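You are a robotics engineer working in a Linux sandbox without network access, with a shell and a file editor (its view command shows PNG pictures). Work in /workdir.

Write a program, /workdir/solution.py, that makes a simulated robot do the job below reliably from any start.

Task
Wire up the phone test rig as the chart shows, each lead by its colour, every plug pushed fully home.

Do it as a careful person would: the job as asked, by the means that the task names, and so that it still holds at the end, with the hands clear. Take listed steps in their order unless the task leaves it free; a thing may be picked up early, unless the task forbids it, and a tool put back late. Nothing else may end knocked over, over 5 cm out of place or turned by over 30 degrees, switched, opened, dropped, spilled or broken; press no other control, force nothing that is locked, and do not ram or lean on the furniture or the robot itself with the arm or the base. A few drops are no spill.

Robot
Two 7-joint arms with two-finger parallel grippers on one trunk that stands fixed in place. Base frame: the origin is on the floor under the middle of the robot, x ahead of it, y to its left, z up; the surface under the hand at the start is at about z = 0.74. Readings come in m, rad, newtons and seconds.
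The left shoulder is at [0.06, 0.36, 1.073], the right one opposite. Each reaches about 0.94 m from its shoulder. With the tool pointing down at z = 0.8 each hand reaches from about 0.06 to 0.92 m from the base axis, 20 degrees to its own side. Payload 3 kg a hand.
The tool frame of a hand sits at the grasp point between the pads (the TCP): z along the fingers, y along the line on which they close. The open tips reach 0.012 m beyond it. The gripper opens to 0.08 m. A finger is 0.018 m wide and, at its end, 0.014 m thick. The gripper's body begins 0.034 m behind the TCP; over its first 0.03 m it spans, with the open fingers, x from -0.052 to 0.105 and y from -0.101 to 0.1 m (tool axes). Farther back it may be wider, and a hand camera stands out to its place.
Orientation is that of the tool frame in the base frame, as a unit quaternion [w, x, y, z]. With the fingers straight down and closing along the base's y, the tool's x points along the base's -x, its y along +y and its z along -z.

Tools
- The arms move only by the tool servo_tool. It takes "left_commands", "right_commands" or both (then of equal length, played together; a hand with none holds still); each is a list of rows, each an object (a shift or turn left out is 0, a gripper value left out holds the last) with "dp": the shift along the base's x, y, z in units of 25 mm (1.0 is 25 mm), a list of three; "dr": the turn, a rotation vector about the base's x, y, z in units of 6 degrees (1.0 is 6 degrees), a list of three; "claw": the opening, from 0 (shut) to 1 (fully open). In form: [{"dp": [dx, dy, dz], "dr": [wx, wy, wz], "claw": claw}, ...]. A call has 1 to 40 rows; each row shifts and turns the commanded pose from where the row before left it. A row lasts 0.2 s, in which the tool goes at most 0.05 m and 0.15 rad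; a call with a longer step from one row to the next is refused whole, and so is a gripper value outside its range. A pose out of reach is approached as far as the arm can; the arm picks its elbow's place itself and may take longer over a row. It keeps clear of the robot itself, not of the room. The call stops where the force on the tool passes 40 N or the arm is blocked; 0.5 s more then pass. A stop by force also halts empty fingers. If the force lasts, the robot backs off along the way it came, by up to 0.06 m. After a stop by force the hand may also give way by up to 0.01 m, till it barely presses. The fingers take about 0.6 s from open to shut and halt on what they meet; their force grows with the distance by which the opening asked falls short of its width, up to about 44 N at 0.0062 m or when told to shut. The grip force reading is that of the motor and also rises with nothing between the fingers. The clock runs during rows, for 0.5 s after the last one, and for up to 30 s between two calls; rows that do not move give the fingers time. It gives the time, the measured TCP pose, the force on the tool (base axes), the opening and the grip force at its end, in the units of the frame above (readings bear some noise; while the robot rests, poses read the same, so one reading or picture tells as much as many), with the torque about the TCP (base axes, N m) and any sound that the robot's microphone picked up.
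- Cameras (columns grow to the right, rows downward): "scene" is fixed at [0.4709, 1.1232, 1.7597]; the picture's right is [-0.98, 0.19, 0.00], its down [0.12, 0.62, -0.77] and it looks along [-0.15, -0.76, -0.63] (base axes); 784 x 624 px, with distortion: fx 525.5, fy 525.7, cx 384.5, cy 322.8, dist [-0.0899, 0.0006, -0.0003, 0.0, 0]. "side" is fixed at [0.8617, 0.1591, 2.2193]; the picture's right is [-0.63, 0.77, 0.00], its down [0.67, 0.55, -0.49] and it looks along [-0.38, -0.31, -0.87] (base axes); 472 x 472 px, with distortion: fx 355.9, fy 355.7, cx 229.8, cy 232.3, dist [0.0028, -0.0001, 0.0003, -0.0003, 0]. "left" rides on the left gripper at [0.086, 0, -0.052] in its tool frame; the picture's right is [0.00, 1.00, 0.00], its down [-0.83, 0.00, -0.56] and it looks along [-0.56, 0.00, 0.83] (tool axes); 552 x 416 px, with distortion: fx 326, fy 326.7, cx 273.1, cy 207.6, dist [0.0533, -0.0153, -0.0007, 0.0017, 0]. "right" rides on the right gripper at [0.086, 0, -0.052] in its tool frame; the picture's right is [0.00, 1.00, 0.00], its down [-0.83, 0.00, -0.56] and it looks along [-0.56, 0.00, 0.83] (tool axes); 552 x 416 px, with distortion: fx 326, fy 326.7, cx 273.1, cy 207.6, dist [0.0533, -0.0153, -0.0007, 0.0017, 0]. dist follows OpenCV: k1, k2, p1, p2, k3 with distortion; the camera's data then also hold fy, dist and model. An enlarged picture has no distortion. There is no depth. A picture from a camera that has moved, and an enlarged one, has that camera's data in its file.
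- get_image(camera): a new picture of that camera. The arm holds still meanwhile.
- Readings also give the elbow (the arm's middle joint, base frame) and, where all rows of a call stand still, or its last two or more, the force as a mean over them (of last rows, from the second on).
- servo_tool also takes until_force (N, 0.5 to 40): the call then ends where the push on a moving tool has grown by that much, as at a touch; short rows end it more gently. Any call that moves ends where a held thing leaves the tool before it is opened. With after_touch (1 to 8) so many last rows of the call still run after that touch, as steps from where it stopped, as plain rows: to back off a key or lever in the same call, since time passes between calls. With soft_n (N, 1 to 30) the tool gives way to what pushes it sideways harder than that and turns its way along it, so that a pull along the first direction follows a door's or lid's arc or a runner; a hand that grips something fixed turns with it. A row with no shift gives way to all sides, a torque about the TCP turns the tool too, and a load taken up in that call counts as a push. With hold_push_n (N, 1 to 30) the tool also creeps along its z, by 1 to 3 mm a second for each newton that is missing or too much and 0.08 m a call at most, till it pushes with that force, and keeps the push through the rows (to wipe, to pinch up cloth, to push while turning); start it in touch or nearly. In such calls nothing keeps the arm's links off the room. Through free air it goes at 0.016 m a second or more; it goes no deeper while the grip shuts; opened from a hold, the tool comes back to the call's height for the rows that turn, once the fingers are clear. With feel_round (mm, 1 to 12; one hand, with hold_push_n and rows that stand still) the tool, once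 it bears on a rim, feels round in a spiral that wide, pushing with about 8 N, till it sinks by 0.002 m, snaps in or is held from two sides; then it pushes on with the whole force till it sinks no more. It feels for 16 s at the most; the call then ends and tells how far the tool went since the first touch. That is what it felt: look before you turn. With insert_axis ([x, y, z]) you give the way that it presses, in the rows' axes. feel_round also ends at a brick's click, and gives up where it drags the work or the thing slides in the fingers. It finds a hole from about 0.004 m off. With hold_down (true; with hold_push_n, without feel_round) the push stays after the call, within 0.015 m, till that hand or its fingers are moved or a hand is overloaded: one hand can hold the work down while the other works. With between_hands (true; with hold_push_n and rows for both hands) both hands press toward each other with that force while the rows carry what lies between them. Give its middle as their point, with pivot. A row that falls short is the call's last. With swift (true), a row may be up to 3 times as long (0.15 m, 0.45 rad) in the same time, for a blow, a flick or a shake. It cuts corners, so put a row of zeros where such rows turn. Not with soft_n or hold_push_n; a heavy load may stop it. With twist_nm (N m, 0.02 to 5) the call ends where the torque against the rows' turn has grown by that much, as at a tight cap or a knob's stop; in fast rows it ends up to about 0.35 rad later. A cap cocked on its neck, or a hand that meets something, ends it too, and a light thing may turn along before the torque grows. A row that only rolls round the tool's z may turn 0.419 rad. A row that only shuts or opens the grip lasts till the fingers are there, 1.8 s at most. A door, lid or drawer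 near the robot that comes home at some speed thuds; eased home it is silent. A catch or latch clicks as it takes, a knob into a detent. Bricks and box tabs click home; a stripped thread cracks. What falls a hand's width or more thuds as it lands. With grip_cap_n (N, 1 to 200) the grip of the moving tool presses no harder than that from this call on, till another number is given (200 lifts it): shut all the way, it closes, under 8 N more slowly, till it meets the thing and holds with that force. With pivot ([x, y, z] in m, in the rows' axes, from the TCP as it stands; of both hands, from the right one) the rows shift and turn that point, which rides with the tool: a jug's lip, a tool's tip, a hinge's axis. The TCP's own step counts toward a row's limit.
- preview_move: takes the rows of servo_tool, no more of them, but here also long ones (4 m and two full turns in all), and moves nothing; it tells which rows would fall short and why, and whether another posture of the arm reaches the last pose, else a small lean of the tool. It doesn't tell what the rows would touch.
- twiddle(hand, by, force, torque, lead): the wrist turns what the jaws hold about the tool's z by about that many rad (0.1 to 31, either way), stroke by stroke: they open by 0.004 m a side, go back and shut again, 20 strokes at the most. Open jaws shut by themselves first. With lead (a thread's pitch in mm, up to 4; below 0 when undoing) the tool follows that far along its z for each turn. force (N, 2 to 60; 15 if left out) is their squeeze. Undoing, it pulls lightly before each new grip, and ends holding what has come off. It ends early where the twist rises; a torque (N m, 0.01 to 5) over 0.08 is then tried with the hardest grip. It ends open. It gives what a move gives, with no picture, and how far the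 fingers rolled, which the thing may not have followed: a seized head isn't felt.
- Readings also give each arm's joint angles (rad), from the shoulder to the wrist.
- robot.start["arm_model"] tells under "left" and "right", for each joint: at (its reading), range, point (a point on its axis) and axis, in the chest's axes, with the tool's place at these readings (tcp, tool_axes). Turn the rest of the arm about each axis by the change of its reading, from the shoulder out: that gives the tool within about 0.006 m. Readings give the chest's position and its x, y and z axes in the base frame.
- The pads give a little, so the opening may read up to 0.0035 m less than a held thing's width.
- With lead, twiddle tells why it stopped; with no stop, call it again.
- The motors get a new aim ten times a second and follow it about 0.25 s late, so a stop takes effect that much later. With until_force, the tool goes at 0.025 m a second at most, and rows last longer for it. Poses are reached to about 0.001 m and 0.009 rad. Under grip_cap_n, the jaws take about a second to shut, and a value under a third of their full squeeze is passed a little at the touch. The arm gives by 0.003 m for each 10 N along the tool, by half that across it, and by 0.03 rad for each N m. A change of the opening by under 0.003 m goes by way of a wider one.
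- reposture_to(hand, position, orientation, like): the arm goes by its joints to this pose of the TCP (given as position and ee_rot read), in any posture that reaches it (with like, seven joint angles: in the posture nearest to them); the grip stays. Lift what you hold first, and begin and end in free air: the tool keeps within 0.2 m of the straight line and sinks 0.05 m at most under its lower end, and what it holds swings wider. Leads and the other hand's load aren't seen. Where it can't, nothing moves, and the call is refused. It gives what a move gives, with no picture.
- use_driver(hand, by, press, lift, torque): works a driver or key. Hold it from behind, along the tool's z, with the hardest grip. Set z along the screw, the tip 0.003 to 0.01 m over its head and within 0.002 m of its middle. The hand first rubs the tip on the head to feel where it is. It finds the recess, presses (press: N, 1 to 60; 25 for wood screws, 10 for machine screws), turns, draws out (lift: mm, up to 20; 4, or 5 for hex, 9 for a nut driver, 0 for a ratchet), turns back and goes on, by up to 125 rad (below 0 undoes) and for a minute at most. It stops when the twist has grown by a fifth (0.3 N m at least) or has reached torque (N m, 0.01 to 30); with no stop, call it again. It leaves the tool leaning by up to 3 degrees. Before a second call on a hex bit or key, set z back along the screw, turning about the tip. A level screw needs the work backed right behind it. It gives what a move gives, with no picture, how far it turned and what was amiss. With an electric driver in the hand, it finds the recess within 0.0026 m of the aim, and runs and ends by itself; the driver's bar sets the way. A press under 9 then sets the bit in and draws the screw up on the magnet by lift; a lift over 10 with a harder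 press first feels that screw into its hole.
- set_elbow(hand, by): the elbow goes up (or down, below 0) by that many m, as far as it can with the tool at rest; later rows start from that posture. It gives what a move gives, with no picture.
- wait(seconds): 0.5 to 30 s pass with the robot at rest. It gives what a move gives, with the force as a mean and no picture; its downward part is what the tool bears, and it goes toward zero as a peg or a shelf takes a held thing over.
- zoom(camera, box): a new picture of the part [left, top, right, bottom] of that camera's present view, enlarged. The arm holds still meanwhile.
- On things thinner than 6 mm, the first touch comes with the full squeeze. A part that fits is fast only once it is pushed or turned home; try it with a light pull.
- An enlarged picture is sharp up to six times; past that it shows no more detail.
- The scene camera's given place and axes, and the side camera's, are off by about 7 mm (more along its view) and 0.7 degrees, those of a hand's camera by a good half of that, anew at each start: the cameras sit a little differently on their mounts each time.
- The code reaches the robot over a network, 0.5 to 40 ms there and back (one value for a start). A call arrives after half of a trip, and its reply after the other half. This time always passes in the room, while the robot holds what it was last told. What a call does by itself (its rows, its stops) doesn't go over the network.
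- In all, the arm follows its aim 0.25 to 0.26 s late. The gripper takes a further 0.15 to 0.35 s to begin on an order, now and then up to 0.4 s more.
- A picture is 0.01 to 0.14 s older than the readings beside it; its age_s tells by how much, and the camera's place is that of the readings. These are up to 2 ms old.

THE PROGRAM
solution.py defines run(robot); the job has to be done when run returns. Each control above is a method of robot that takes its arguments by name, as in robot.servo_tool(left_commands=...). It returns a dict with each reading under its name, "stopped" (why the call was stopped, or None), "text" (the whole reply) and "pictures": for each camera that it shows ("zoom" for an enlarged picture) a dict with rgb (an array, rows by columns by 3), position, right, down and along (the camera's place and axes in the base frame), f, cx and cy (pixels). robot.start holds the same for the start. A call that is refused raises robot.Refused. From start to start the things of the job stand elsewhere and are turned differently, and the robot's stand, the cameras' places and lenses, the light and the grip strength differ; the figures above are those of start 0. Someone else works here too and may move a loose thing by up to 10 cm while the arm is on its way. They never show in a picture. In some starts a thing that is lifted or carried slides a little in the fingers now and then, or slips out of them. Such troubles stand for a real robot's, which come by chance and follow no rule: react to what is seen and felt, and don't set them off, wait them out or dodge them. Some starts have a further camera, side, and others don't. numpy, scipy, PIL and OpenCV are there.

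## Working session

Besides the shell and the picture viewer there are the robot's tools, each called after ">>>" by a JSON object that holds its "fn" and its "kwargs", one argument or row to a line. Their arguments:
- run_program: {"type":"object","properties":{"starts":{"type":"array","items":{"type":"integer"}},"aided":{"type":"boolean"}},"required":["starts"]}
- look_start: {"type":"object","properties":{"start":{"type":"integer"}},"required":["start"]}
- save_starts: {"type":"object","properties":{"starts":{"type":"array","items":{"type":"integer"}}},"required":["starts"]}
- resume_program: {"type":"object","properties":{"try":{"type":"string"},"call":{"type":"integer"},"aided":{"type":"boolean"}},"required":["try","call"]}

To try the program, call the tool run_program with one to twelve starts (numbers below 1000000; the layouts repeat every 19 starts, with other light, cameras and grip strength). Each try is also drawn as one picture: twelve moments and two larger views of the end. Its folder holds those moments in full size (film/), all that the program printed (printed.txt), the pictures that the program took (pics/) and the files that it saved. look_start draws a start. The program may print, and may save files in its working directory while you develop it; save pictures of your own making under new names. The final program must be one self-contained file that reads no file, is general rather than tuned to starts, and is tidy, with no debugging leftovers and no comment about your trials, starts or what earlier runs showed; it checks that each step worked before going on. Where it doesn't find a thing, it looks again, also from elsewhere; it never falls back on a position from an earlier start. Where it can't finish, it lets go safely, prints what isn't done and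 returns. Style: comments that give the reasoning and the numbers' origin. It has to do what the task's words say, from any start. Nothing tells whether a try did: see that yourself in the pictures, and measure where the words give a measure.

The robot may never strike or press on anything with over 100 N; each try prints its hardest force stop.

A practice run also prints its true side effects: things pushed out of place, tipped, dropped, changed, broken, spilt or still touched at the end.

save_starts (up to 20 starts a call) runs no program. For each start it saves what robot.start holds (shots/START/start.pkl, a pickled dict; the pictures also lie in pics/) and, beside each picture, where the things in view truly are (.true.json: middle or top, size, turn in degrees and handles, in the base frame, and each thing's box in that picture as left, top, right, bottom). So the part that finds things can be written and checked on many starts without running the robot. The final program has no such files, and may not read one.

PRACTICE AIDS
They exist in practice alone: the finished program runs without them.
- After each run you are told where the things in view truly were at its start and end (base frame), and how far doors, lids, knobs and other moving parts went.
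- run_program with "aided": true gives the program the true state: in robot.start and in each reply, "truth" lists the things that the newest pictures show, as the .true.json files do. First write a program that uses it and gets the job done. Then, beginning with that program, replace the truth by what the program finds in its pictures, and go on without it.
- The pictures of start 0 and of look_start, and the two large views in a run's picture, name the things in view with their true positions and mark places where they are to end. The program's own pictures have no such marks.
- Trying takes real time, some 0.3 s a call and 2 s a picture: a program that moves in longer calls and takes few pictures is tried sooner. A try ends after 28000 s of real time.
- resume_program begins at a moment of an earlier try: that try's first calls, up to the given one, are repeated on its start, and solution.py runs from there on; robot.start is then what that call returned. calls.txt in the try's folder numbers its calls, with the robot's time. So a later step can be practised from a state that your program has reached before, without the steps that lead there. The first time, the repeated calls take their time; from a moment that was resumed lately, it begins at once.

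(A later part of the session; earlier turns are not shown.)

```bash
cd /workdir; cat src/a_model.py src/c_arms.py
```

```text
"""Wire up the phone test rig as its chart shows.

1. The two hand cameras are calibrated on the rig's own sockets, and the chart is read.
2. Plug by plug: one hand finds the plug from above and picks it up, the other hand's camera
   measures from the side how it sits in the fingers, and it is felt into its socket until it
   snaps home. A plug that lies under other leads is first drawn clear by its cable, and a flat
   one that is picked up on its edge is rolled over by the other hand. After each release the
   hand looks at its own fingers, so that it carries no cable away.
3. All plugs are inspected and pushed home once more, and both hands are raised clear.

Places are in the bench frame (metres): the origin lies on the bench under the leftmost socket, x
points into the instruments, y to the left and z up. Loose plugs therefore have x < 0.
"""
from collections import Counter, namedtuple
from contextlib import suppress
from itertools import accumulate, product

import cv2
import numpy as np
from scipy.optimize import least_squares
from scipy.spatial.transform import Rotation
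import pickle  #DBG
LOG = []  #DBG
def log(*a):  #DBG
    if not LOG: LOG.append(open('log.txt', 'w'))  #DBG
    print(*[np.round(v, 4).tolist() if isinstance(v, (np.ndarray, float)) else v for v in a], file=LOG[0], flush=True)  #DBG

# ---------------------------------------------------------------------------------------------
# The equipment. Sizes are the parts' own, measured in calibrated close-up pictures.
# ---------------------------------------------------------------------------------------------

BENCH_Z = 0.74          # the bench top in the base frame, as the robot's data sheet gives it
SOCKET_PITCH = 0.038
SOCKET_Z = 0.036
BOX_MARGIN = 0.025      # a case reaches this far beyond its outer sockets
BOX_DEPTH = 0.15

# Name, height, distance from the previous socket to its first one, and its sockets.
INSTRUMENTS = [
    ("SUPPLY", 0.102, 0.0, [("-", "banana"), ("+", "banana")]),
    ("METER", 0.093, 0.073, [("A", "banana"), ("COM", "banana"), ("V", "banana")]),
    ("FIXTURE", 0.070, 0.072, [("GND", "banana"), ("BATT", "banana"), ("TEST", "banana"),
                               ("UART", "uart"), ("AUDIO", "audio"), ("USB", "usb-c")]),
    ("PROGRAMMER", 0.070, 0.068, [("UART", "uart"), ("AUDIO", "audio"), ("USB", "usb-c"),
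                                  ("12V", "barrel")]),
    ("HUB", 0.070, 0.065, [("1", "usb-a"), ("2", "usb-a"), ("12V", "barrel")]),
]

# Width and height of the moulded body, length of the metal tip, and the half sizes of the inner
# outline printed round the socket (one number for a circle).
Kind = namedtuple("Kind", "width height tip outline")
KINDS = {
    "banana": Kind(0.011, 0.011, 0.016, (0.0029,)),
    "audio": Kind(0.010, 0.010, 0.014, (0.0027,)),
    "barrel": Kind(0.011, 0.011, 0.0095, (0.0037,)),
    "uart": Kind(0.015, 0.012, 0.013, (0.0068, 0.005)),
    "usb-c": Kind(0.012, 0.007, 0.0065, (0.0052, 0.0024)),
    "usb-a": Kind(0.016, 0.008, 0.010, (0.007, 0.0032)),
}
# A twist in its cable may roll a flat plug onto its edge; it then looks and feels like another kind.
ON_EDGE = {name: name + " on edge" for name, kind in KINDS.items() if kind.width > kind.height}
KINDS.update({ON_EDGE[name]: Kind(height, width, tip, outline[::-1])
              for name, (width, height, tip, outline) in KINDS.items() if name in ON_EDGE})
BODY_LENGTH = 0.028     # of every plug
BOOT_LENGTH = 0.009     # the tapered strain relief behind the body
CABLE_LENGTH = 0.40

# Hue (degrees) and saturation of the coloured leads once the grey bench is balanced to neutral.
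HUES = {"pink": (337, 0.40), "red": (2, 0.62), "orange": (23, 0.70), "yellow": (45, 0.70),
        "green": (132, 0.52), "blue": (220, 0.65), "purple": (268, 0.48)}
COLOURS = list(HUES) + ["black", "white"]
CASE_COLOURS = {"METER": "yellow", "PROGRAMMER": "red", "HUB": "blue"}

Socket = namedtuple("Socket", "name kind place")


def lay_out_rig():
    """The sockets from left to right, and each instrument's case as (low corner, high corner)."""
    sockets, cases, y = [], {}, 0.0
    for box, height, gap, ports in INSTRUMENTS:
        first = y - gap
        for i, (label, kind) in enumerate(ports):
            y = first - i * SOCKET_PITCH
            sockets.append(Socket(f"{box} {label}", kind, np.array([0.0, y, SOCKET_Z])))
        cases[box] = (np.array([0.0, y - BOX_MARGIN, 0.0]),
                      np.array([BOX_DEPTH, first + BOX_MARGIN, height]))
    return sockets, cases


SOCKETS, CASES = lay_out_rig()
X, Y, Z = np.eye(3)


class Trouble(Exception):
    """A step did not work; the message says what was seen or felt."""


class Blocked(Trouble):
    """A lead cannot be reached for now without disturbing others."""


# ---------------------------------------------------------------------------------------------
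# Poses
# ---------------------------------------------------------------------------------------------

class Pose:
    """A rigid placement: position p and rotation matrix r."""

    def __init__(self, p=(0, 0, 0), r=np.eye(3)):
        self.p, self.r = np.array(p, float), np.array(r, float)

    def __matmul__(self, other):
        return Pose(self.apply(other.p), self.r @ other.r)

    def apply(self, points):
        return np.asarray(points) @ self.r.T + self.p

    def inverse(self):
        return Pose(-self.r.T @ self.p, self.r.T)

    def shifted(self, by):
        return Pose(self.p + by, self.r)

    def turn_to(self, other):
        return Rotation.from_matrix(other.r @ self.r.T).as_rotvec()

    def toward(self, other, share):
        return Pose(self.p + share * (other.p - self.p), turned(share * self.turn_to(other)) @ self.r)

    @property
    def heading(self):
        return np.arctan2(self.r[1, 0], self.r[0, 0])


def turned(rotation_vector):
    return Rotation.from_rotvec(rotation_vector).as_matrix()


def unit(v):
    return v / np.linalg.norm(v, axis=-1, keepdims=True)


def wrap(angle):
    return (angle + np.pi) % (2 * np.pi) - np.pi


def camera_behind(heading, tilt):
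    """Fingers down but for `tilt` toward `heading`; the camera trails and looks that way."""
    return turned(heading * Z) @ turned(-tilt * Y) @ np.diag([-1.0, 1.0, -1.0])


def camera_ahead(heading, tilt):
    """The same with the hand turned round, so that the tilt lifts the camera over the cases."""
    return camera_behind(heading + np.pi, -tilt)


def ramp(value, low, high):
    return np.clip((value - low) / (high - low), 0, 1)


# ---------------------------------------------------------------------------------------------
# The arms and their cameras
# ---------------------------------------------------------------------------------------------

HANDS = ("left", "right")
SIDE = {"left": 1, "right": -1}
OTHER = {"left": "right", "right": "left"}
CAMERA_PLACE = np.array([0.086, 0.0, -0.052])   # in the tool frame, from the data sheet
CAMERA_LEAN = np.radians(34)                    # of its line of sight toward the fingers
FULL_OPENING = 0.08
SHOULDERS = {"left": np.array([0.06, 0.36]), "right": np.array([0.06, -0.36])}      # in the base frame
# From the arm model: the wrist is 0.207 m behind the TCP. Nearer to the shoulder than the least
# span the arm folds onto itself, and at the greatest it is almost straight.
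WRIST = np.array([0.0, 0.0, -0.207])
LEAST_SPAN, GREATEST_SPAN = 0.335, 0.75


def camera_at(place, rotation):
    """The tool pose that puts the hand's camera at `place`."""
    return Pose(place - rotation @ CAMERA_PLACE, rotation)


def looking_at(target, distance, heading, dip, lift=0.0, roll=0.0):
    """A camera-behind pose that sees `target` from `dip` above it, `lift` off the picture's middle."""
    sight = turned(heading * Z) @ turned(dip * Y) @ X
    return camera_at(target - distance * sight,
                     turned(roll * sight) @ camera_behind(heading, np.pi / 2 - dip - CAMERA_LEAN - lift))


def wrist_turn(hand, heading):
    """A heading as the hand's last joint counts it: the wrist cannot turn past about 110 degrees inward."""
    middle = SIDE[hand] * np.radians(70)
    return middle + wrap(heading - middle)


def waypoints(hand, start, end, shares):
    """Poses along the straight way between two, with the heading changing the way the wrist can."""
    headings = np.interp(shares, (0, 1), [wrist_turn(hand, pose.heading) for pose in (start, end)])
    start, end = (Pose(pose.p, turned(-pose.heading * Z) @ pose.r) for pose in (start, end))
    poses = [start.toward(end, share) for share in shares]
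    return [Pose(pose.p, turned(heading * Z) @ pose.r) for pose, heading in zip(poses, headings)]


def steps_between(poses):
    return [(b.p - a.p, a.turn_to(b)) for a, b in zip(poses, poses[1:])]


class Arms:
    """Moves both hands and takes their pictures, all in the bench frame."""

    def __init__(self, robot):
        self.robot, self.reading = robot, robot.start
        self.at_rest = robot.start      # the last reading for which the arms had stopped creeping
        self.frame = Pose()
        self.mounts = {hand: self.pose(hand).inverse() @ stated_camera_pose(robot.start["pictures"][hand])
                       for hand in HANDS}
        self.mount_errors = {hand: Pose() for hand in HANDS}
        self.casts = {hand: np.ones(3) for hand in HANDS}
        # Rows are relative to the pose last commanded, so that is kept (in the base frame).
        self.aims = {hand: self.pose(hand) for hand in HANDS}
        self.sounds = []

    def pose(self, hand):
        w, x, y, z = self.reading[hand + "_ee_rot"]
        rotation = Rotation.from_quat([x, y, z, w]).as_matrix()
        return self.frame.inverse() @ Pose(self.reading[hand + "_position"], rotation)

    def width(self, hand):
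        return self.reading[hand + "_width"]

    def force(self, hand):
        return np.array(self.reading[hand + "_contact_force"]) @ self.frame.r

    def listen(self, reply):
        self.sounds += str(reply.get("heard") or "").replace(",", " ").split()

    def servo(self, rows, **options):
        """Play rows for one or both hands. Returns why the robot stopped early, or None."""
        count = max(map(len, rows.values()))
        for first in range(0, count, 40):
            self.reading = self.robot.servo_tool(
                **{hand + "_commands": (own + [{}] * count)[:count][first:first + 40]
                   for hand, own in rows.items()}, **options)
            self.listen(self.reading)
            self.calls += 1  #DBG
            for hand in rows: log('   .', self.calls, self.reading['time'], hand[0], self.pose(hand).p, 'e', ((self.frame @ self.pose(hand)).p - self.aims[hand].p).round(4) * 1e3, 'F', self.force(hand).round(1), 'w', self.width(hand), 'q', np.round(self.reading[hand + '_joint angles'], 1), self.reading.get('heard') or '', (self.reading['stopped'] or '')[:150])  #DBG
            stopped = self.reading["stopped"] or ("out of reach" if "out of reach" in self.reading["text"] else None)
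            if stopped or "hold_push_n" in options:
                if not self.reading["stopped"] and stopped: log('NOTE out of reach')  #DBG
                self.aims.update({hand: self.frame @ self.pose(hand) for hand in rows})
                return stopped
        return None
    calls, frame_known, tag = 0, None, ''  #DBG

    def move(self, paths, pace=0.045, openings=None, **options):
        """Take the named hands through their lists of poses in step, at most `pace` m a row."""
        rows = {hand: [] for hand in paths}
        for hand in paths:
            # About half of the servo's error outlasts a move; that half is made up for in the next.
            self.aims[hand] = self.aims[hand].toward(self.frame @ self.pose(hand), 0.5)
        for poses in zip(*paths.values()):
            legs = {hand: (hand, self.aims[hand], self.frame @ pose) for hand, pose in zip(paths, poses)}
            # The servo allows 0.05 m and 0.15 rad a row.
            needed = max(10 * max(np.linalg.norm(shift) / pace, np.linalg.norm(turn) / 0.14) for leg in legs.values()
                         for shift, turn in steps_between(waypoints(*leg, np.linspace(0, 1, 11))))
            middles = np.arange(int(needed) + 3) + 0.5
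            speeds = np.minimum(2, np.minimum(middles, middles[::-1]))      # ease in and out
            for hand, leg in legs.items():
                rows[hand] += [{"dp": list(shift / 0.025), "dr": list(np.degrees(turn) / 6)} for shift, turn
                               in steps_between(waypoints(*leg, np.r_[0, speeds.cumsum() / speeds.sum()]))]
                self.aims[hand] = leg[2]
        for hand, opening in (openings or {}).items():
            rows[hand][0]["claw"] = opening / FULL_OPENING
        return self.servo(rows, **options)

    def settle(self, hand, pose):
        """Correct a pose till it is as good as the servo makes it."""
        for _ in range(3):
            if np.linalg.norm(self.pose(hand).p - pose.p) < 0.0008:
                break
            self.move({hand: [pose]})
        if np.linalg.norm(self.pose(hand).p - pose.p) > 0.003 or np.linalg.norm(self.pose(hand).turn_to(pose)) > 0.06:
            raise Trouble(f"the {hand} hand cannot reach the pose")

    def inward(self, hand, place):
        """The angle by which the arm swings toward the robot's middle to reach `place`."""
        x, y = self.frame.apply(place)[:2] - SHOULDERS[hand]
        return -SIDE[hand] * np.arctan2(y, x)

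    def span(self, hand, pose):
        """How far the wrist is from the shoulder, seen from above, with the tool at `pose`."""
        return np.linalg.norm((self.frame @ pose).apply(WRIST)[:2] - SHOULDERS[hand])

    def mind_elbows(self):
        """Keep the elbows swung out by about 45 degrees; both hands must be in free air.

        With an elbow straight up, work this near the robot takes the shoulder and the wrist
        through their dead points (joints 2 and 6 at zero), and the arm twists round.
        """
        for hand in HANDS:
            pose, joints = self.frame @ self.pose(hand), self.reading[hand + "_joint angles"]
            inward = self.inward(hand, self.pose(hand).p)
            outward = np.array([np.sin(inward), SIDE[hand] * np.cos(inward)])
            swing = (self.reading[hand + "_elbow"][:2] - SHOULDERS[hand]) @ outward
            if not (0.10 < swing < 0.27 and min(joints[1], joints[5]) > 0.1):
                last = SIDE[hand] * wrist_turn(hand, pose.heading) + inward - 2.3
                try:
                    self.reading = self.robot.reposture_to(
                        hand=hand, like=[inward - 1.4, 0.8, 1.4, 2.4, -1.2, 0.8, last],
                        position=self.reading[hand + "_position"], orientation=self.reading[hand + "_ee_rot"])
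                except self.robot.Refused:
                    log('NOTE refused')  #DBG
                    continue        # the servo manages in most postures
                self.aims[hand] = self.frame @ self.pose(hand)
                log('ELBOW', hand, swing, np.round(joints, 1), np.round(self.reading[hand + "_joint angles"], 1), self.reading['time'])  #DBG

    def set_fingers(self, hand, opening):
        # The gripper begins up to 0.75 s late and needs up to 0.6 s.
        self.servo({hand: [{"claw": opening / FULL_OPENING}, {}, {}]})

    def picture(self, hand, box=None):
        self.calls += 1 + (self.reading is not self.at_rest)  #DBG
        if self.frame_known is None: log('SHOT')  #DBG
        # A picture is up to 0.14 s older than the pose that comes with it, so the arms first come to rest.
        if self.reading is not self.at_rest:
            self.reading = self.at_rest = self.robot.wait(seconds=0.5)
            self.listen(self.reading)
        reply = self.robot.zoom(camera=hand, box=box) if box else self.robot.get_image(camera=hand)
        self.listen(reply)
        if reply.get("heard"): log('NOTE heard in picture', reply["heard"])  #DBG
        return reply["pictures"]["zoom" if box else hand]

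    def camera_pose(self, hand, picture):
        return self.frame.inverse() @ stated_camera_pose(picture) @ self.mount_errors[hand]

    def look(self, hand, target=None, zoom=1):
        """A view from the hand's camera: the whole picture, or the part round `target` enlarged."""
        box = None
        if target is not None:
            camera = self.pose(hand) @ self.mounts[hand] @ self.mount_errors[hand]
            whole = View(self.robot.start["pictures"][hand], camera)
            size = np.array(whole.rgb.shape[1::-1])
            corner = np.clip(whole.project(target) - size / zoom / 2, 0, size - size / zoom)
            box = [int(v) for v in (*corner, *(corner + size / zoom))]
        picture = self.picture(hand, box)
        view = View(picture, self.camera_pose(hand, picture), self.casts[hand])
        view.name = '%03d_%s' % (self.calls, hand if box is None else 'zoom')  #DBG
        log('VIEW', view.name, hand, np.r_[view.pose.p, Rotation.from_matrix(view.pose.r).as_rotvec(), self.casts[hand]].round(6).tolist(), np.r_[self.pose(OTHER[hand]).p, Rotation.from_matrix(self.pose(OTHER[hand]).r).as_rotvec(), self.pose(hand).p, Rotation.from_matrix(self.pose(hand).r).as_rotvec()].round(6).tolist(), self.tag)  #DBG
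        return view

    def calibrate_cameras(self):
        """Fit the bench frame, roughly known, and both cameras' mounts to pictures of the sockets."""
        shots = {hand: [] for hand in HANDS}
        # Far, near, steep and slanting views keep the twelve mounting errors apart.
        for distance, *angles in ((0.36, 0, 35, 0), (0.22, 32, 37, 0), (0.20, 0, 55, 10),
                                  (0.21, 0, 33, 0), (0.22, -32, 37, 0)):
            self.move({hand: [looking_at([0, y, SOCKET_Z], distance, *np.radians(angles))]
                       for hand, y in zip(HANDS, (-0.13, -0.62))})
            # Enlarged twice, half a picture at a time, the outlines are sharp even in a soft camera.
            for hand, left in product(HANDS, (10, 266)):
                shots[hand].append(self.picture(hand, [left, 90, left + 276, 298]))
        self.frame, self.mount_errors = calibrate(shots, self.frame)
        self.casts = {hand: np.median([colour_cast(picture) for picture in shots[hand]], 0) for hand in HANDS}

    def find_rig(self):
        """Find the instruments from where the hands stand, else from farther off, and calibrate on them."""
        stands = dict(self.aims)
        self.mind_elbows()
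        for back, outward in ((0, 0), (0.08, 0), (0.08, 0.15)):
            self.frame = Pose()
            self.move({hand: [stands[hand].shifted((-back, SIDE[hand] * outward, back))] for hand in HANDS})
            pictures = [self.picture(hand) for hand in HANDS]
            with suppress(Trouble):
                self.frame = rough_rig_place([View(p, stated_camera_pose(p), colour_cast(p)) for p in pictures])
                self.calibrate_cameras()
                self.frame_known = True  #DBG
                log('FRAME', self.frame.p, self.frame.heading, np.median(np.abs(calibrate.miss)) * 1e3)  #DBG
                return
        raise Trouble("the instruments and their sockets were not found")
```

```bash
cd /workdir; ls runs | tail -15; cat summ.py | head -40; cat lg.py; grep -n "N)\|force" runs/028_start88/log.txt | grep -v "grown\|until" | cut -c1-260 | head -30
```

```text
028_start83
028_start84
028_start88
029_start88
030_start76
031_start100
031_start102
031_start126
031_start145
031_start164
031_start183
031_start93
031_start95
031_start97
031_start98
import sys,glob,re
# summ.py run [start] : one line per start, one token per attempt; troubles abbreviated
for d in sorted(glob.glob('runs/%s_start%s'%(sys.argv[1],sys.argv[2] if len(sys.argv)>2 else '*'))):
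    L=open(d+'/log.txt').read().splitlines()
    out='';last=None
    for l in L:
        w=l.split()
        if l.startswith('====='):
            if w[1] in ('press','redo','lift','drop'):
                out+=('\n  %s@%d:'%(w[1],float(w[3])) if w[1]!=last else '')+' ~'+w[2]
            elif w[1]!=last: out+='\n  %s@%d:'%(w[1],float(w[3]))
            else: out+=' |'
            last=w[1]
        elif l.startswith('CLOSE'): m=re.search(r'grip (None|\((?:np.float\d+\()?([\d.]+))',l); out+=' g'+(m.group(2) or '-')+'H'*('HIGH' in l)
        elif l.startswith('PULL'): out+=' P%.0f'%float(w[2])
        elif l.startswith('CHECK'):
            v=[float(x) for x in re.search(r'\[(.*)\]',l).group(1).split(',')]
            if float(w[4])<.1 or abs(v[0])>2.5 or abs(v[1])>2.3 or abs(v[2])>3.8: out+='\n  '+l; last=None
        elif l.startswith('ELBOW') and float(w[-1])>20: out+=' E'
        elif l.startswith('INSERT') and last=='press': out+=' SNAP!' if 'snap' in l else ' ok' if abs(float(re.search(r'off \[([^,]*)',l).group(1))+2)<2.2 else ' (%s)'%re.search(r'off \[([^,]*)',l).group(1)
        elif l.startswith('INSERT'): out+=' OK' if 'snap' in l else ' no(%s)'%re.search(r'off \[([^,]*)',l).group(1)
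        elif l.startswith('FOUND') and l.endswith('[]'): out+=' unseen'
        elif l.startswith('HOLD') and float(w[1])<0.2: out+=' q%.2f'%float(w[1])
        elif l.startswith(('TROUBLE','NOTE')):
            t=' '.join(w[1:]); t=re.sub(r'a move of .*? early: (stopped in row \d+ \(\w+ hand\): the )?','stop ',t); t=re.sub(r'hand stopped in row \d+ \((\w)\w+ hand\): the ',r'stop \1 ',t); t=re.sub(r'\b(the|plug|fingers|on|to|something)\b ?','',t)
            out+=' <'+t[:34].strip()+'>'
        elif l.startswith('   .') and re.search(r' (pop|thud|crack)',l) and not out.endswith('!'): out+=' '+re.search(r' (pop|thud|crack)',l).group(1)+'!'
        elif l.startswith('   .') and 'limit' in l and not out.endswith('40N'): out+=' 40N'
    out=re.sub(r' ~\S+ ok(?= ~|\n|$)','',out)
    lines=[x for x in out.split('\n') if x and (len(sys.argv)>3 or not re.fullmatch(r'\s*\w+@\d+:(( E)* g[\d.]+H? OK( \|)?)+',x))]
    print('##',d.split('/')[1],open(d+'/printed.txt').read().strip()[-200:],'E%d'%out.count(' E')); print('\n'.join(lines).replace(' E ',' ').replace(' E ',' ').replace(' E ',' '))
import sys,re
# lg.py run_start t0 t1 [all]: log lines of the working hand between two times
L=open('runs/%s/log.txt'%sys.argv[1]).read().splitlines(); t=0; prev=None
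for i,l in enumerate(L):
    w=l.split()
    if l.startswith('   .'): t=float(w[2])
    if not float(sys.argv[2])<=t<=float(sys.argv[3]): continue
    if l.startswith('   .'):
        if prev==w[1] and len(sys.argv)<5: continue
        prev=w[1]
        l=re.sub(r'stopped in row (\d+) \((\w)\w+ hand\): ',r'STOP\1\2 ',l); l=l.replace('the force on the tool changed by as much as was asked; the commanded pose now lies on the hand','touch')
        if len(sys.argv)<5: l=re.sub(r'q \[.*?\]','',l)
        print(l[5:].replace(', ',' ')[:170])
    elif l.startswith('VIEW'): print('VIEW',w[1],l.split(']')[-1][:30])
    else: print(l.replace(', ',' ')[:170])
410:   . 309 585.1 r [-0.106, -0.4424, 0.014] e [-0.2, 0.0, 1.1] F [0.2, 0.4, 0.9] w 0.0051 q [-0.2, 0.8, 0.8, 2.2, -1.5, 0.7, -1.3]  stopped in row 1 (right hand): the force on the tool passed its limit at 40 N (the readings are from after the stop); the comm
444:   . 334 625.2 r [-0.1129, -0.4419, 0.012] e [-0.4, -0.6, 1.0] F [-0.8, 0.0, -0.7] w 0.0128 q [-0.3, 0.9, 0.9, 2.1, -1.2, 0.7, -1.6]  stopped in row 8 (right hand): the force on the tool changed by as much as was asked; the commanded pose now lies on the r
588:   . 439 850.4 r [-0.2306, -0.3381, 0.012] e [-0.2, 0.1, 1.0] F [-0.4, -0.9, -0.2] w 0.0132 q [0.1, 0.8, 0.7, 2.2, -1.0, 0.6, -1.0]  stopped in row 8 (right hand): the force on the tool changed by as much as was asked; the commanded pose now lies on the ro
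1154:   . 863 1650.4 r [-0.1616, -0.6909, 0.0197] e [0.2, 0.7, 3.7] F [0.0, 0.5, 2.2] w 0.0002 q [-1.2, 0.9, 1.1, 2.5, -1.5, 0.7, -0.4]  stopped in row 4 (right hand): the force on the tool changed by as much as was asked; the commanded pose now lies on the ro
1251:   . 930 1763.5 r [-0.0528, -0.5981, 0.0408] e [82.5, -91.2, 17.8] F [2.5, -0.1, -1.1] w 0.0025 q [-0.9, 1.1, 1.2, 2.2, -1.4, 1.0, -2.2]  stopped in row 5 (right hand): the force on the tool changed by as much as was asked; the commanded pose now lies on 
1252:   . 930 1763.5 l [-0.0738, -0.3981, 0.1448] e [1.3, -90.2, -0.1] F [-0.5, 0.4, -0.2] w 0.0795 q [-0.6, 0.9, 1.1, 2.2, -0.8, 0.4, -0.6]  stopped in row 5 (right hand): the force on the tool changed by as much as was asked; the commanded pose now lies on t
1253:   . 931 1765.1 r [-0.031, -0.606, 0.0238] e [21.8, -7.9, 7.8] F [23.8, 2.5, -12.9] w 0.0023 q [-0.9, 1.1, 1.1, 2.1, -1.4, 0.9, -2.2] pop stopped in row 6 (right hand): the force on the tool passed its limit at 87 N (the readings are from after the stop);
1254:TROUBLE a move of the right hand ended early: stopped in row 5 (right hand): the force on the tool changed by as much as was asked; the commanded pose now lies on the row's line, as far along as the tool got
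1459:   . 1078 2010.1 r [-0.2099, -0.5288, 0.0191] e [-0.1, 0.1, 2.9] F [-0.6, -1.0, 1.7] w 0.0133 q [-0.7, 0.8, 1.0, 2.5, -1.4, 0.7, -1.4]  stopped in row 7 (right hand): the force on the tool changed by as much as was asked; the commanded pose now lies on th
1575:   . 1164 2159.9 r [-0.1529, -0.6431, 0.0282] e [76.1, -59.7, 5.2] F [4.5, 1.3, 0.1] w 0.0027 q [-1.1, 1.0, 1.2, 2.5, -1.5, 0.9, -1.9]  stopped in row 5 (right hand): the force on the tool changed by as much as was asked; the commanded pose now lies on th
1576:   . 1164 2159.9 l [-0.0748, -0.4444, 0.1448] e [0.2, -59.9, -0.1] F [-0.2, -0.8, 0.8] w 0.0795 q [-0.5, 1.1, 1.2, 2.1, -1.0, 0.5, -0.4]  stopped in row 5 (right hand): the force on the tool changed by as much as was asked; the commanded pose now lies on 
1578:TROUBLE a move of the right hand ended early: stopped in row 5 (right hand): the force on the tool changed by as much as was asked; the commanded pose now lies on the row's line, as far along as the tool got
1630:   . 1207 2221.8 r [-0.0423, -0.5967, 0.0248] e [75.3, -6.6, 1.8] F [4.2, -0.7, -1.1] w 0.0026 q [-0.9, 1.1, 1.1, 2.2, -1.8, 0.9, -1.7]  stopped in row 3 (right hand): the force on the tool passed its limit at 72 N (the readings are from after the stop); 
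1631:   . 1207 2221.8 l [-0.0754, -0.3969, 0.1436] e [-0.4, -5.8, -1.3] F [0.4, 0.7, -0.3] w 0.0795 q [-0.7, 1.1, 1.2, 2.2, -1.0, 0.5, -0.4]  stopped in row 3 (right hand): the force on the tool passed its limit at 72 N (the readings are from after the stop); 
1632:   . 1208 2222.5 r [-0.0415, -0.598, 0.0249] e [0.8, -1.3, 8.9] F [-0.4, 0.4, -0.6] w 0.0026 q [-0.9, 1.1, 1.1, 2.2, -1.8, 0.9, -1.7]  stopped in row 1 (right hand): the force on the tool changed by as much as was asked; the commanded pose now lies on the
1633:TROUBLE a move of the right hand ended early: stopped in row 3 (right hand): the force on the tool passed its limit at 72 N (the readings are from after the stop); the commanded pose is now the measured one
1984:   . 1478 2742.7 r [-0.0996, -0.6353, 0.0481] e [82.5, -62.3, 25.1] F [0.3, -0.2, 1.3] w 0.0 q [-1.1, 1.0, 1.2, 2.4, -1.4, 0.9, -2.5]  stopped in row 7 (right hand): the force on the tool changed by as much as was asked; the commanded pose now lies on the
1985:   . 1478 2742.7 l [-0.075, -0.4369, 0.1458] e [0.1, -62.9, 0.9] F [0.2, 0.5, 0.4] w 0.0799 q [-0.6, 1.1, 1.2, 2.1, -1.1, 0.5, -0.4]  stopped in row 7 (right hand): the force on the tool changed by as much as was asked; the commanded pose now lies on the 
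1987:TROUBLE a move of the right hand ended early: stopped in row 7 (right hand): the force on the tool changed by as much as was asked; the commanded pose now lies on the row's line, as far along as the tool got
2002:   . 1491 2779.1 r [-0.0933, -0.66, 0.3872] e [6.7, -24.6, -92.8] F [1.5, 0.3, -3.7] w 0.0148 q [-1.7, 0.9, 2.2, 2.4, -1.0, 1.2, -2.2]  stopped in row 23 (right hand): the force on the tool changed by as much as was asked; the commanded pose now lies on t
2003:   . 1491 2779.1 l [-0.0745, -0.4606, 0.1438] e [0.5, -24.1, -1.1] F [0.4, 0.4, -0.7] w 0.0799 q [-0.5, 1.1, 1.2, 2.0, -1.1, 0.5, -0.4]  stopped in row 23 (right hand): the force on the tool changed by as much as was asked; the commanded pose now lies on 
```

```bash
cd /workdir; cat src/b_view.py
```

```text
# ---------------------------------------------------------------------------------------------
# Pictures
# ---------------------------------------------------------------------------------------------

def stated_camera_pose(picture):
    axes = np.column_stack([picture[k] for k in ("right", "down", "along")])
    return Pose(picture["position"], Rotation.from_matrix(axes).as_matrix())


class View:
    """A picture, white-balanced, with its camera's pose."""

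    def __init__(self, picture, pose, cast=(1, 1, 1)):
        self.picture, self.pose = picture, pose
        self.rgb = picture["rgb"].astype(np.float32) / np.float32(cast)

    def project(self, points):
        c = (np.asarray(points) - self.pose.p) @ self.pose.r
        depth = np.maximum(c[..., 2], 1e-4)
        # The lens model folds back far outside the picture, so such points are held at its rim.
        x, y = np.clip(c[..., 0] / depth, -1.3, 1.3), np.clip(c[..., 1] / depth, -1.3, 1.3)
        data = self.picture
        k1, k2, p1, p2, k3 = data.get("dist", np.zeros(5))
        rr = x * x + y * y
        gain = 1 + rr * (k1 + rr * (k2 + rr * k3))
        u = x * gain + 2 * p1 * x * y + p2 * (rr + 2 * x * x)
        v = y * gain + 2 * p2 * x * y + p1 * (rr + 2 * y * y)
        return np.stack([data["f"] * u + data["cx"], data.get("fy", data["f"]) * v + data["cy"]], -1)

    def shows(self, points, border=0):
        pixels, size = self.project(points), np.array(self.rgb.shape[1::-1])
        return ((pixels >= border) & (pixels <= size - 1 - border)).all(-1)

    def sample(self, image, points, outside=cv2.BORDER_REPLICATE):
        """The values of `image` (sized like the picture) at a 2-D array of points."""
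        pixels = self.project(points).astype(np.float32)
        return cv2.remap(image, pixels[..., 0], pixels[..., 1], cv2.INTER_LINEAR, borderMode=outside)


def blurred(image, sigma):
    return cv2.GaussianBlur(image, (0, 0), sigma)


def hue_match(rgb, colour):
    """0..1: how fully a pixel is covered by this coloured lead."""
    hue, saturation = HUES[colour]
    hsv = cv2.cvtColor(np.maximum(rgb, 1e-3).astype(np.float32), cv2.COLOR_RGB2HSV)
    off = np.abs((hsv[..., 0] - hue + 180) % 360 - 180)
    # The closest hues are 21 degrees apart; a half-covered pixel has half the saturation.
    return ramp(-off, -14, -8) * ramp(hsv[..., 1] / saturation, 0.25, 0.75) * ramp(hsv[..., 2], 12, 25)


def colour_cast(picture):
    """The tint of the light and the camera, read off the grey that fills most of a bench view."""
    rgb = picture["rgb"].reshape(-1, 3).astype(np.float32) + 1
    grey = rgb[(rgb.min(1) > 0.72 * rgb.max(1)) & (rgb.max(1) > 50) & (rgb.max(1) < 220)]
    return np.median(grey / grey.mean(1, keepdims=True), 0)


def grid(origin, row_step, column_step, rows, columns):
    return (np.asarray(origin) + np.arange(rows)[:, None, None] * row_step
            + np.arange(columns)[None, :, None] * column_step)


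# ---------------------------------------------------------------------------------------------
# Finding the rig, and calibrating the cameras on it
# ---------------------------------------------------------------------------------------------

def rough_rig_place(views):
    """The bench frame to about a centimetre, from the three coloured cases in base-frame views."""
    places = grid([0.5, -0.1, BENCH_Z], 0.006 * X, 0.006 * Y, 75, 140).reshape(-1, 1, 3)
    scores = []
    for box, colour in CASE_COLOURS.items():
        low, high = CASES[box]
        across = np.linspace(low[1] + 0.008, high[1] - 0.008, 9)
        inside = [(x, y, z) for y in across
                  for x, z in ((0.005, high[2]), (0.04, high[2]), (0, 0.008), (0, 0.02))]
        outside = [(x, y, 0) for y in across for x in (-0.008, -0.02)]
        outside += [(0, y, z) for y in (low[1] - 0.008, high[1] + 0.008) for z in (0.02, 0.04, 0.06)]
        best = 0
        for view in views:
            match = hue_match(view.rgb, colour).astype(np.float32)
            on, off = (view.sample(match, places + np.array(points), cv2.BORDER_CONSTANT).mean(1)
                       for points in (inside, outside))
            best = np.maximum(best, on - off)
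        scores.append(best)
    total = np.sum(scores, 0)
    if total.max() < 1.0:       # less than two of the three cases fit
        raise Trouble("the instruments were not found")
    log('rough', places[total.argmax(), 0], np.array(scores)[:, total.argmax()])  #DBG
    return Pose(places[total.argmax(), 0])


FACE_STEP = 0.00025     # metres per pixel of a squared-up front panel


def line_strength(image):
    """Strong on thin lines and on edges alike, as an outline is one or the other by its case."""
    return blurred(np.abs(blurred(image, 1.2) - blurred(image, 3.5)), 1.5)


def socket_template(kind):
    """The two outlines printed round a socket: 15.5 mm across if round, else 21 x 15.5 mm."""
    z, y = np.abs(np.mgrid[-40:41, -52:53]) * FACE_STEP
    inner = KINDS[kind].outline
    if len(inner) == 1:
        gaps = [np.hypot(y, z) - radius for radius in (inner[0], 0.0077)]
    else:
        gaps = [np.maximum(y - a, z - b) for a, b in (inner, (0.0105, 0.0077))]
    return sum(np.exp(-0.5 * (gap / 0.0009) ** 2) for gap in gaps).astype(np.float32)


def peak(score):
    """Row and column of the highest value, to a fraction of a pixel; None if it is at the rim."""
    i, j = np.unravel_index(score.argmax(), score.shape)
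    if not (0 < i < score.shape[0] - 1 and 0 < j < score.shape[1] - 1):
        return None
    return np.array([k + 0.5 * (a - c) / min(a - 2 * b + c, -1e-9)
                     for k, (a, b, c) in ((i, score[i - 1:i + 2, j]), (j, score[i, j - 1:j + 2]))])


def sockets_in(view):
    """The sockets that a view should show, leaving out those seen at over 63 degrees of slant."""
    return [socket for socket in SOCKETS
            if view.shows(socket.place, 40) and unit(socket.place - view.pose.p)[0] > 0.45]


def find_sockets(view, reach):
    """(socket, pixel) for the sockets that the view shows within `reach` of where they should be."""
    grey, margin, found = np.log(view.rgb.mean(2) + 20), int(reach / FACE_STEP), []
    for socket in sockets_in(view):
        template = socket_template(socket.kind)
        rows, columns = np.array(template.shape) + 2 * margin
        corner = socket.place + FACE_STEP * (rows // 2 * Z + columns // 2 * Y)
        panel = view.sample(grey, grid(corner, -FACE_STEP * Z, -FACE_STEP * Y, rows, columns))
        score = cv2.matchTemplate(line_strength(panel), template, cv2.TM_CCOEFF_NORMED)
        at = peak(score)
        if at is not None and score.max() > 0.3:
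            down, right = (at - margin) * FACE_STEP
            found.append((socket, view.project(socket.place - down * Z - right * Y)))
    return found


def calibrate(shots, bench):
    """Fit the bench frame and each camera's mounting error to pictures of the sockets.

    `shots` maps each hand to its pictures, and `bench` is the frame as roughly known.
    """
    def unpack(v):
        frame = Pose(bench.p + v[:3], turned(v[3] * Z))
        return frame, {hand: Pose(e[:3], turned(e[3:])) for hand, e in zip(shots, v[4:].reshape(-1, 6))}

    views = [(hand, stated_camera_pose(picture), View(picture, None))
             for hand in shots for picture in shots[hand]]

    def place_views(v):
        frame, errors = unpack(v)
        for hand, stated, view in views:
            view.pose = frame.inverse() @ stated @ errors[hand]

    def misses(v):
        place_views(v)
        return np.concatenate([((view.project(places) - pixels) / view.picture["f"]
                                * np.linalg.norm(places - view.pose.p, axis=1)[:, None]).ravel()
                               for view, places, pixels in seen])

    # The data sheet's mounting errors (4 mm, 0.4 degrees) serve as a weak prior.
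    spread = np.array([1, 1, 0.002, 0.1] + len(shots) * (3 * [0.004] + 3 * [0.007]))
    v = np.zeros(len(spread))
    for reach, noise in ((0.018, 0.002), (0.014, 0.001), (0.006, 0.0003), (0.003, 0.00015)):
        place_views(v)
        seen = [(view, np.array([s.place for s, _ in found]), np.array([p for _, p in found]))
                for _, _, view in views if (found := find_sockets(view, reach))]
        if len(seen) < len(views) / 2:
            raise Trouble("too few sockets were seen to calibrate the cameras")
        v = least_squares(lambda u: np.r_[misses(u) / noise, u / spread], v, loss="cauchy", x_scale=0.001).x
        log('calib', [len(s[1]) for s in seen], np.median(np.abs(misses(v))) * 1e3, v * 1e3)  #DBG
    calibrate.seen, calibrate.miss = seen, misses(v)  #DBG
    log('SHARE', sum(len(places) for _, places, _ in seen), sum(len(sockets_in(view)) for _, _, view in views))  #DBG
    # A right fit finds nearly every socket. One that is off by a whole pitch finds little over half.
    if sum(len(places) for _, places, _ in seen) < 0.8 * sum(len(sockets_in(view)) for _, _, view in views):
        raise Trouble("the sockets do not fit the pictures")
    return unpack(v)
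```

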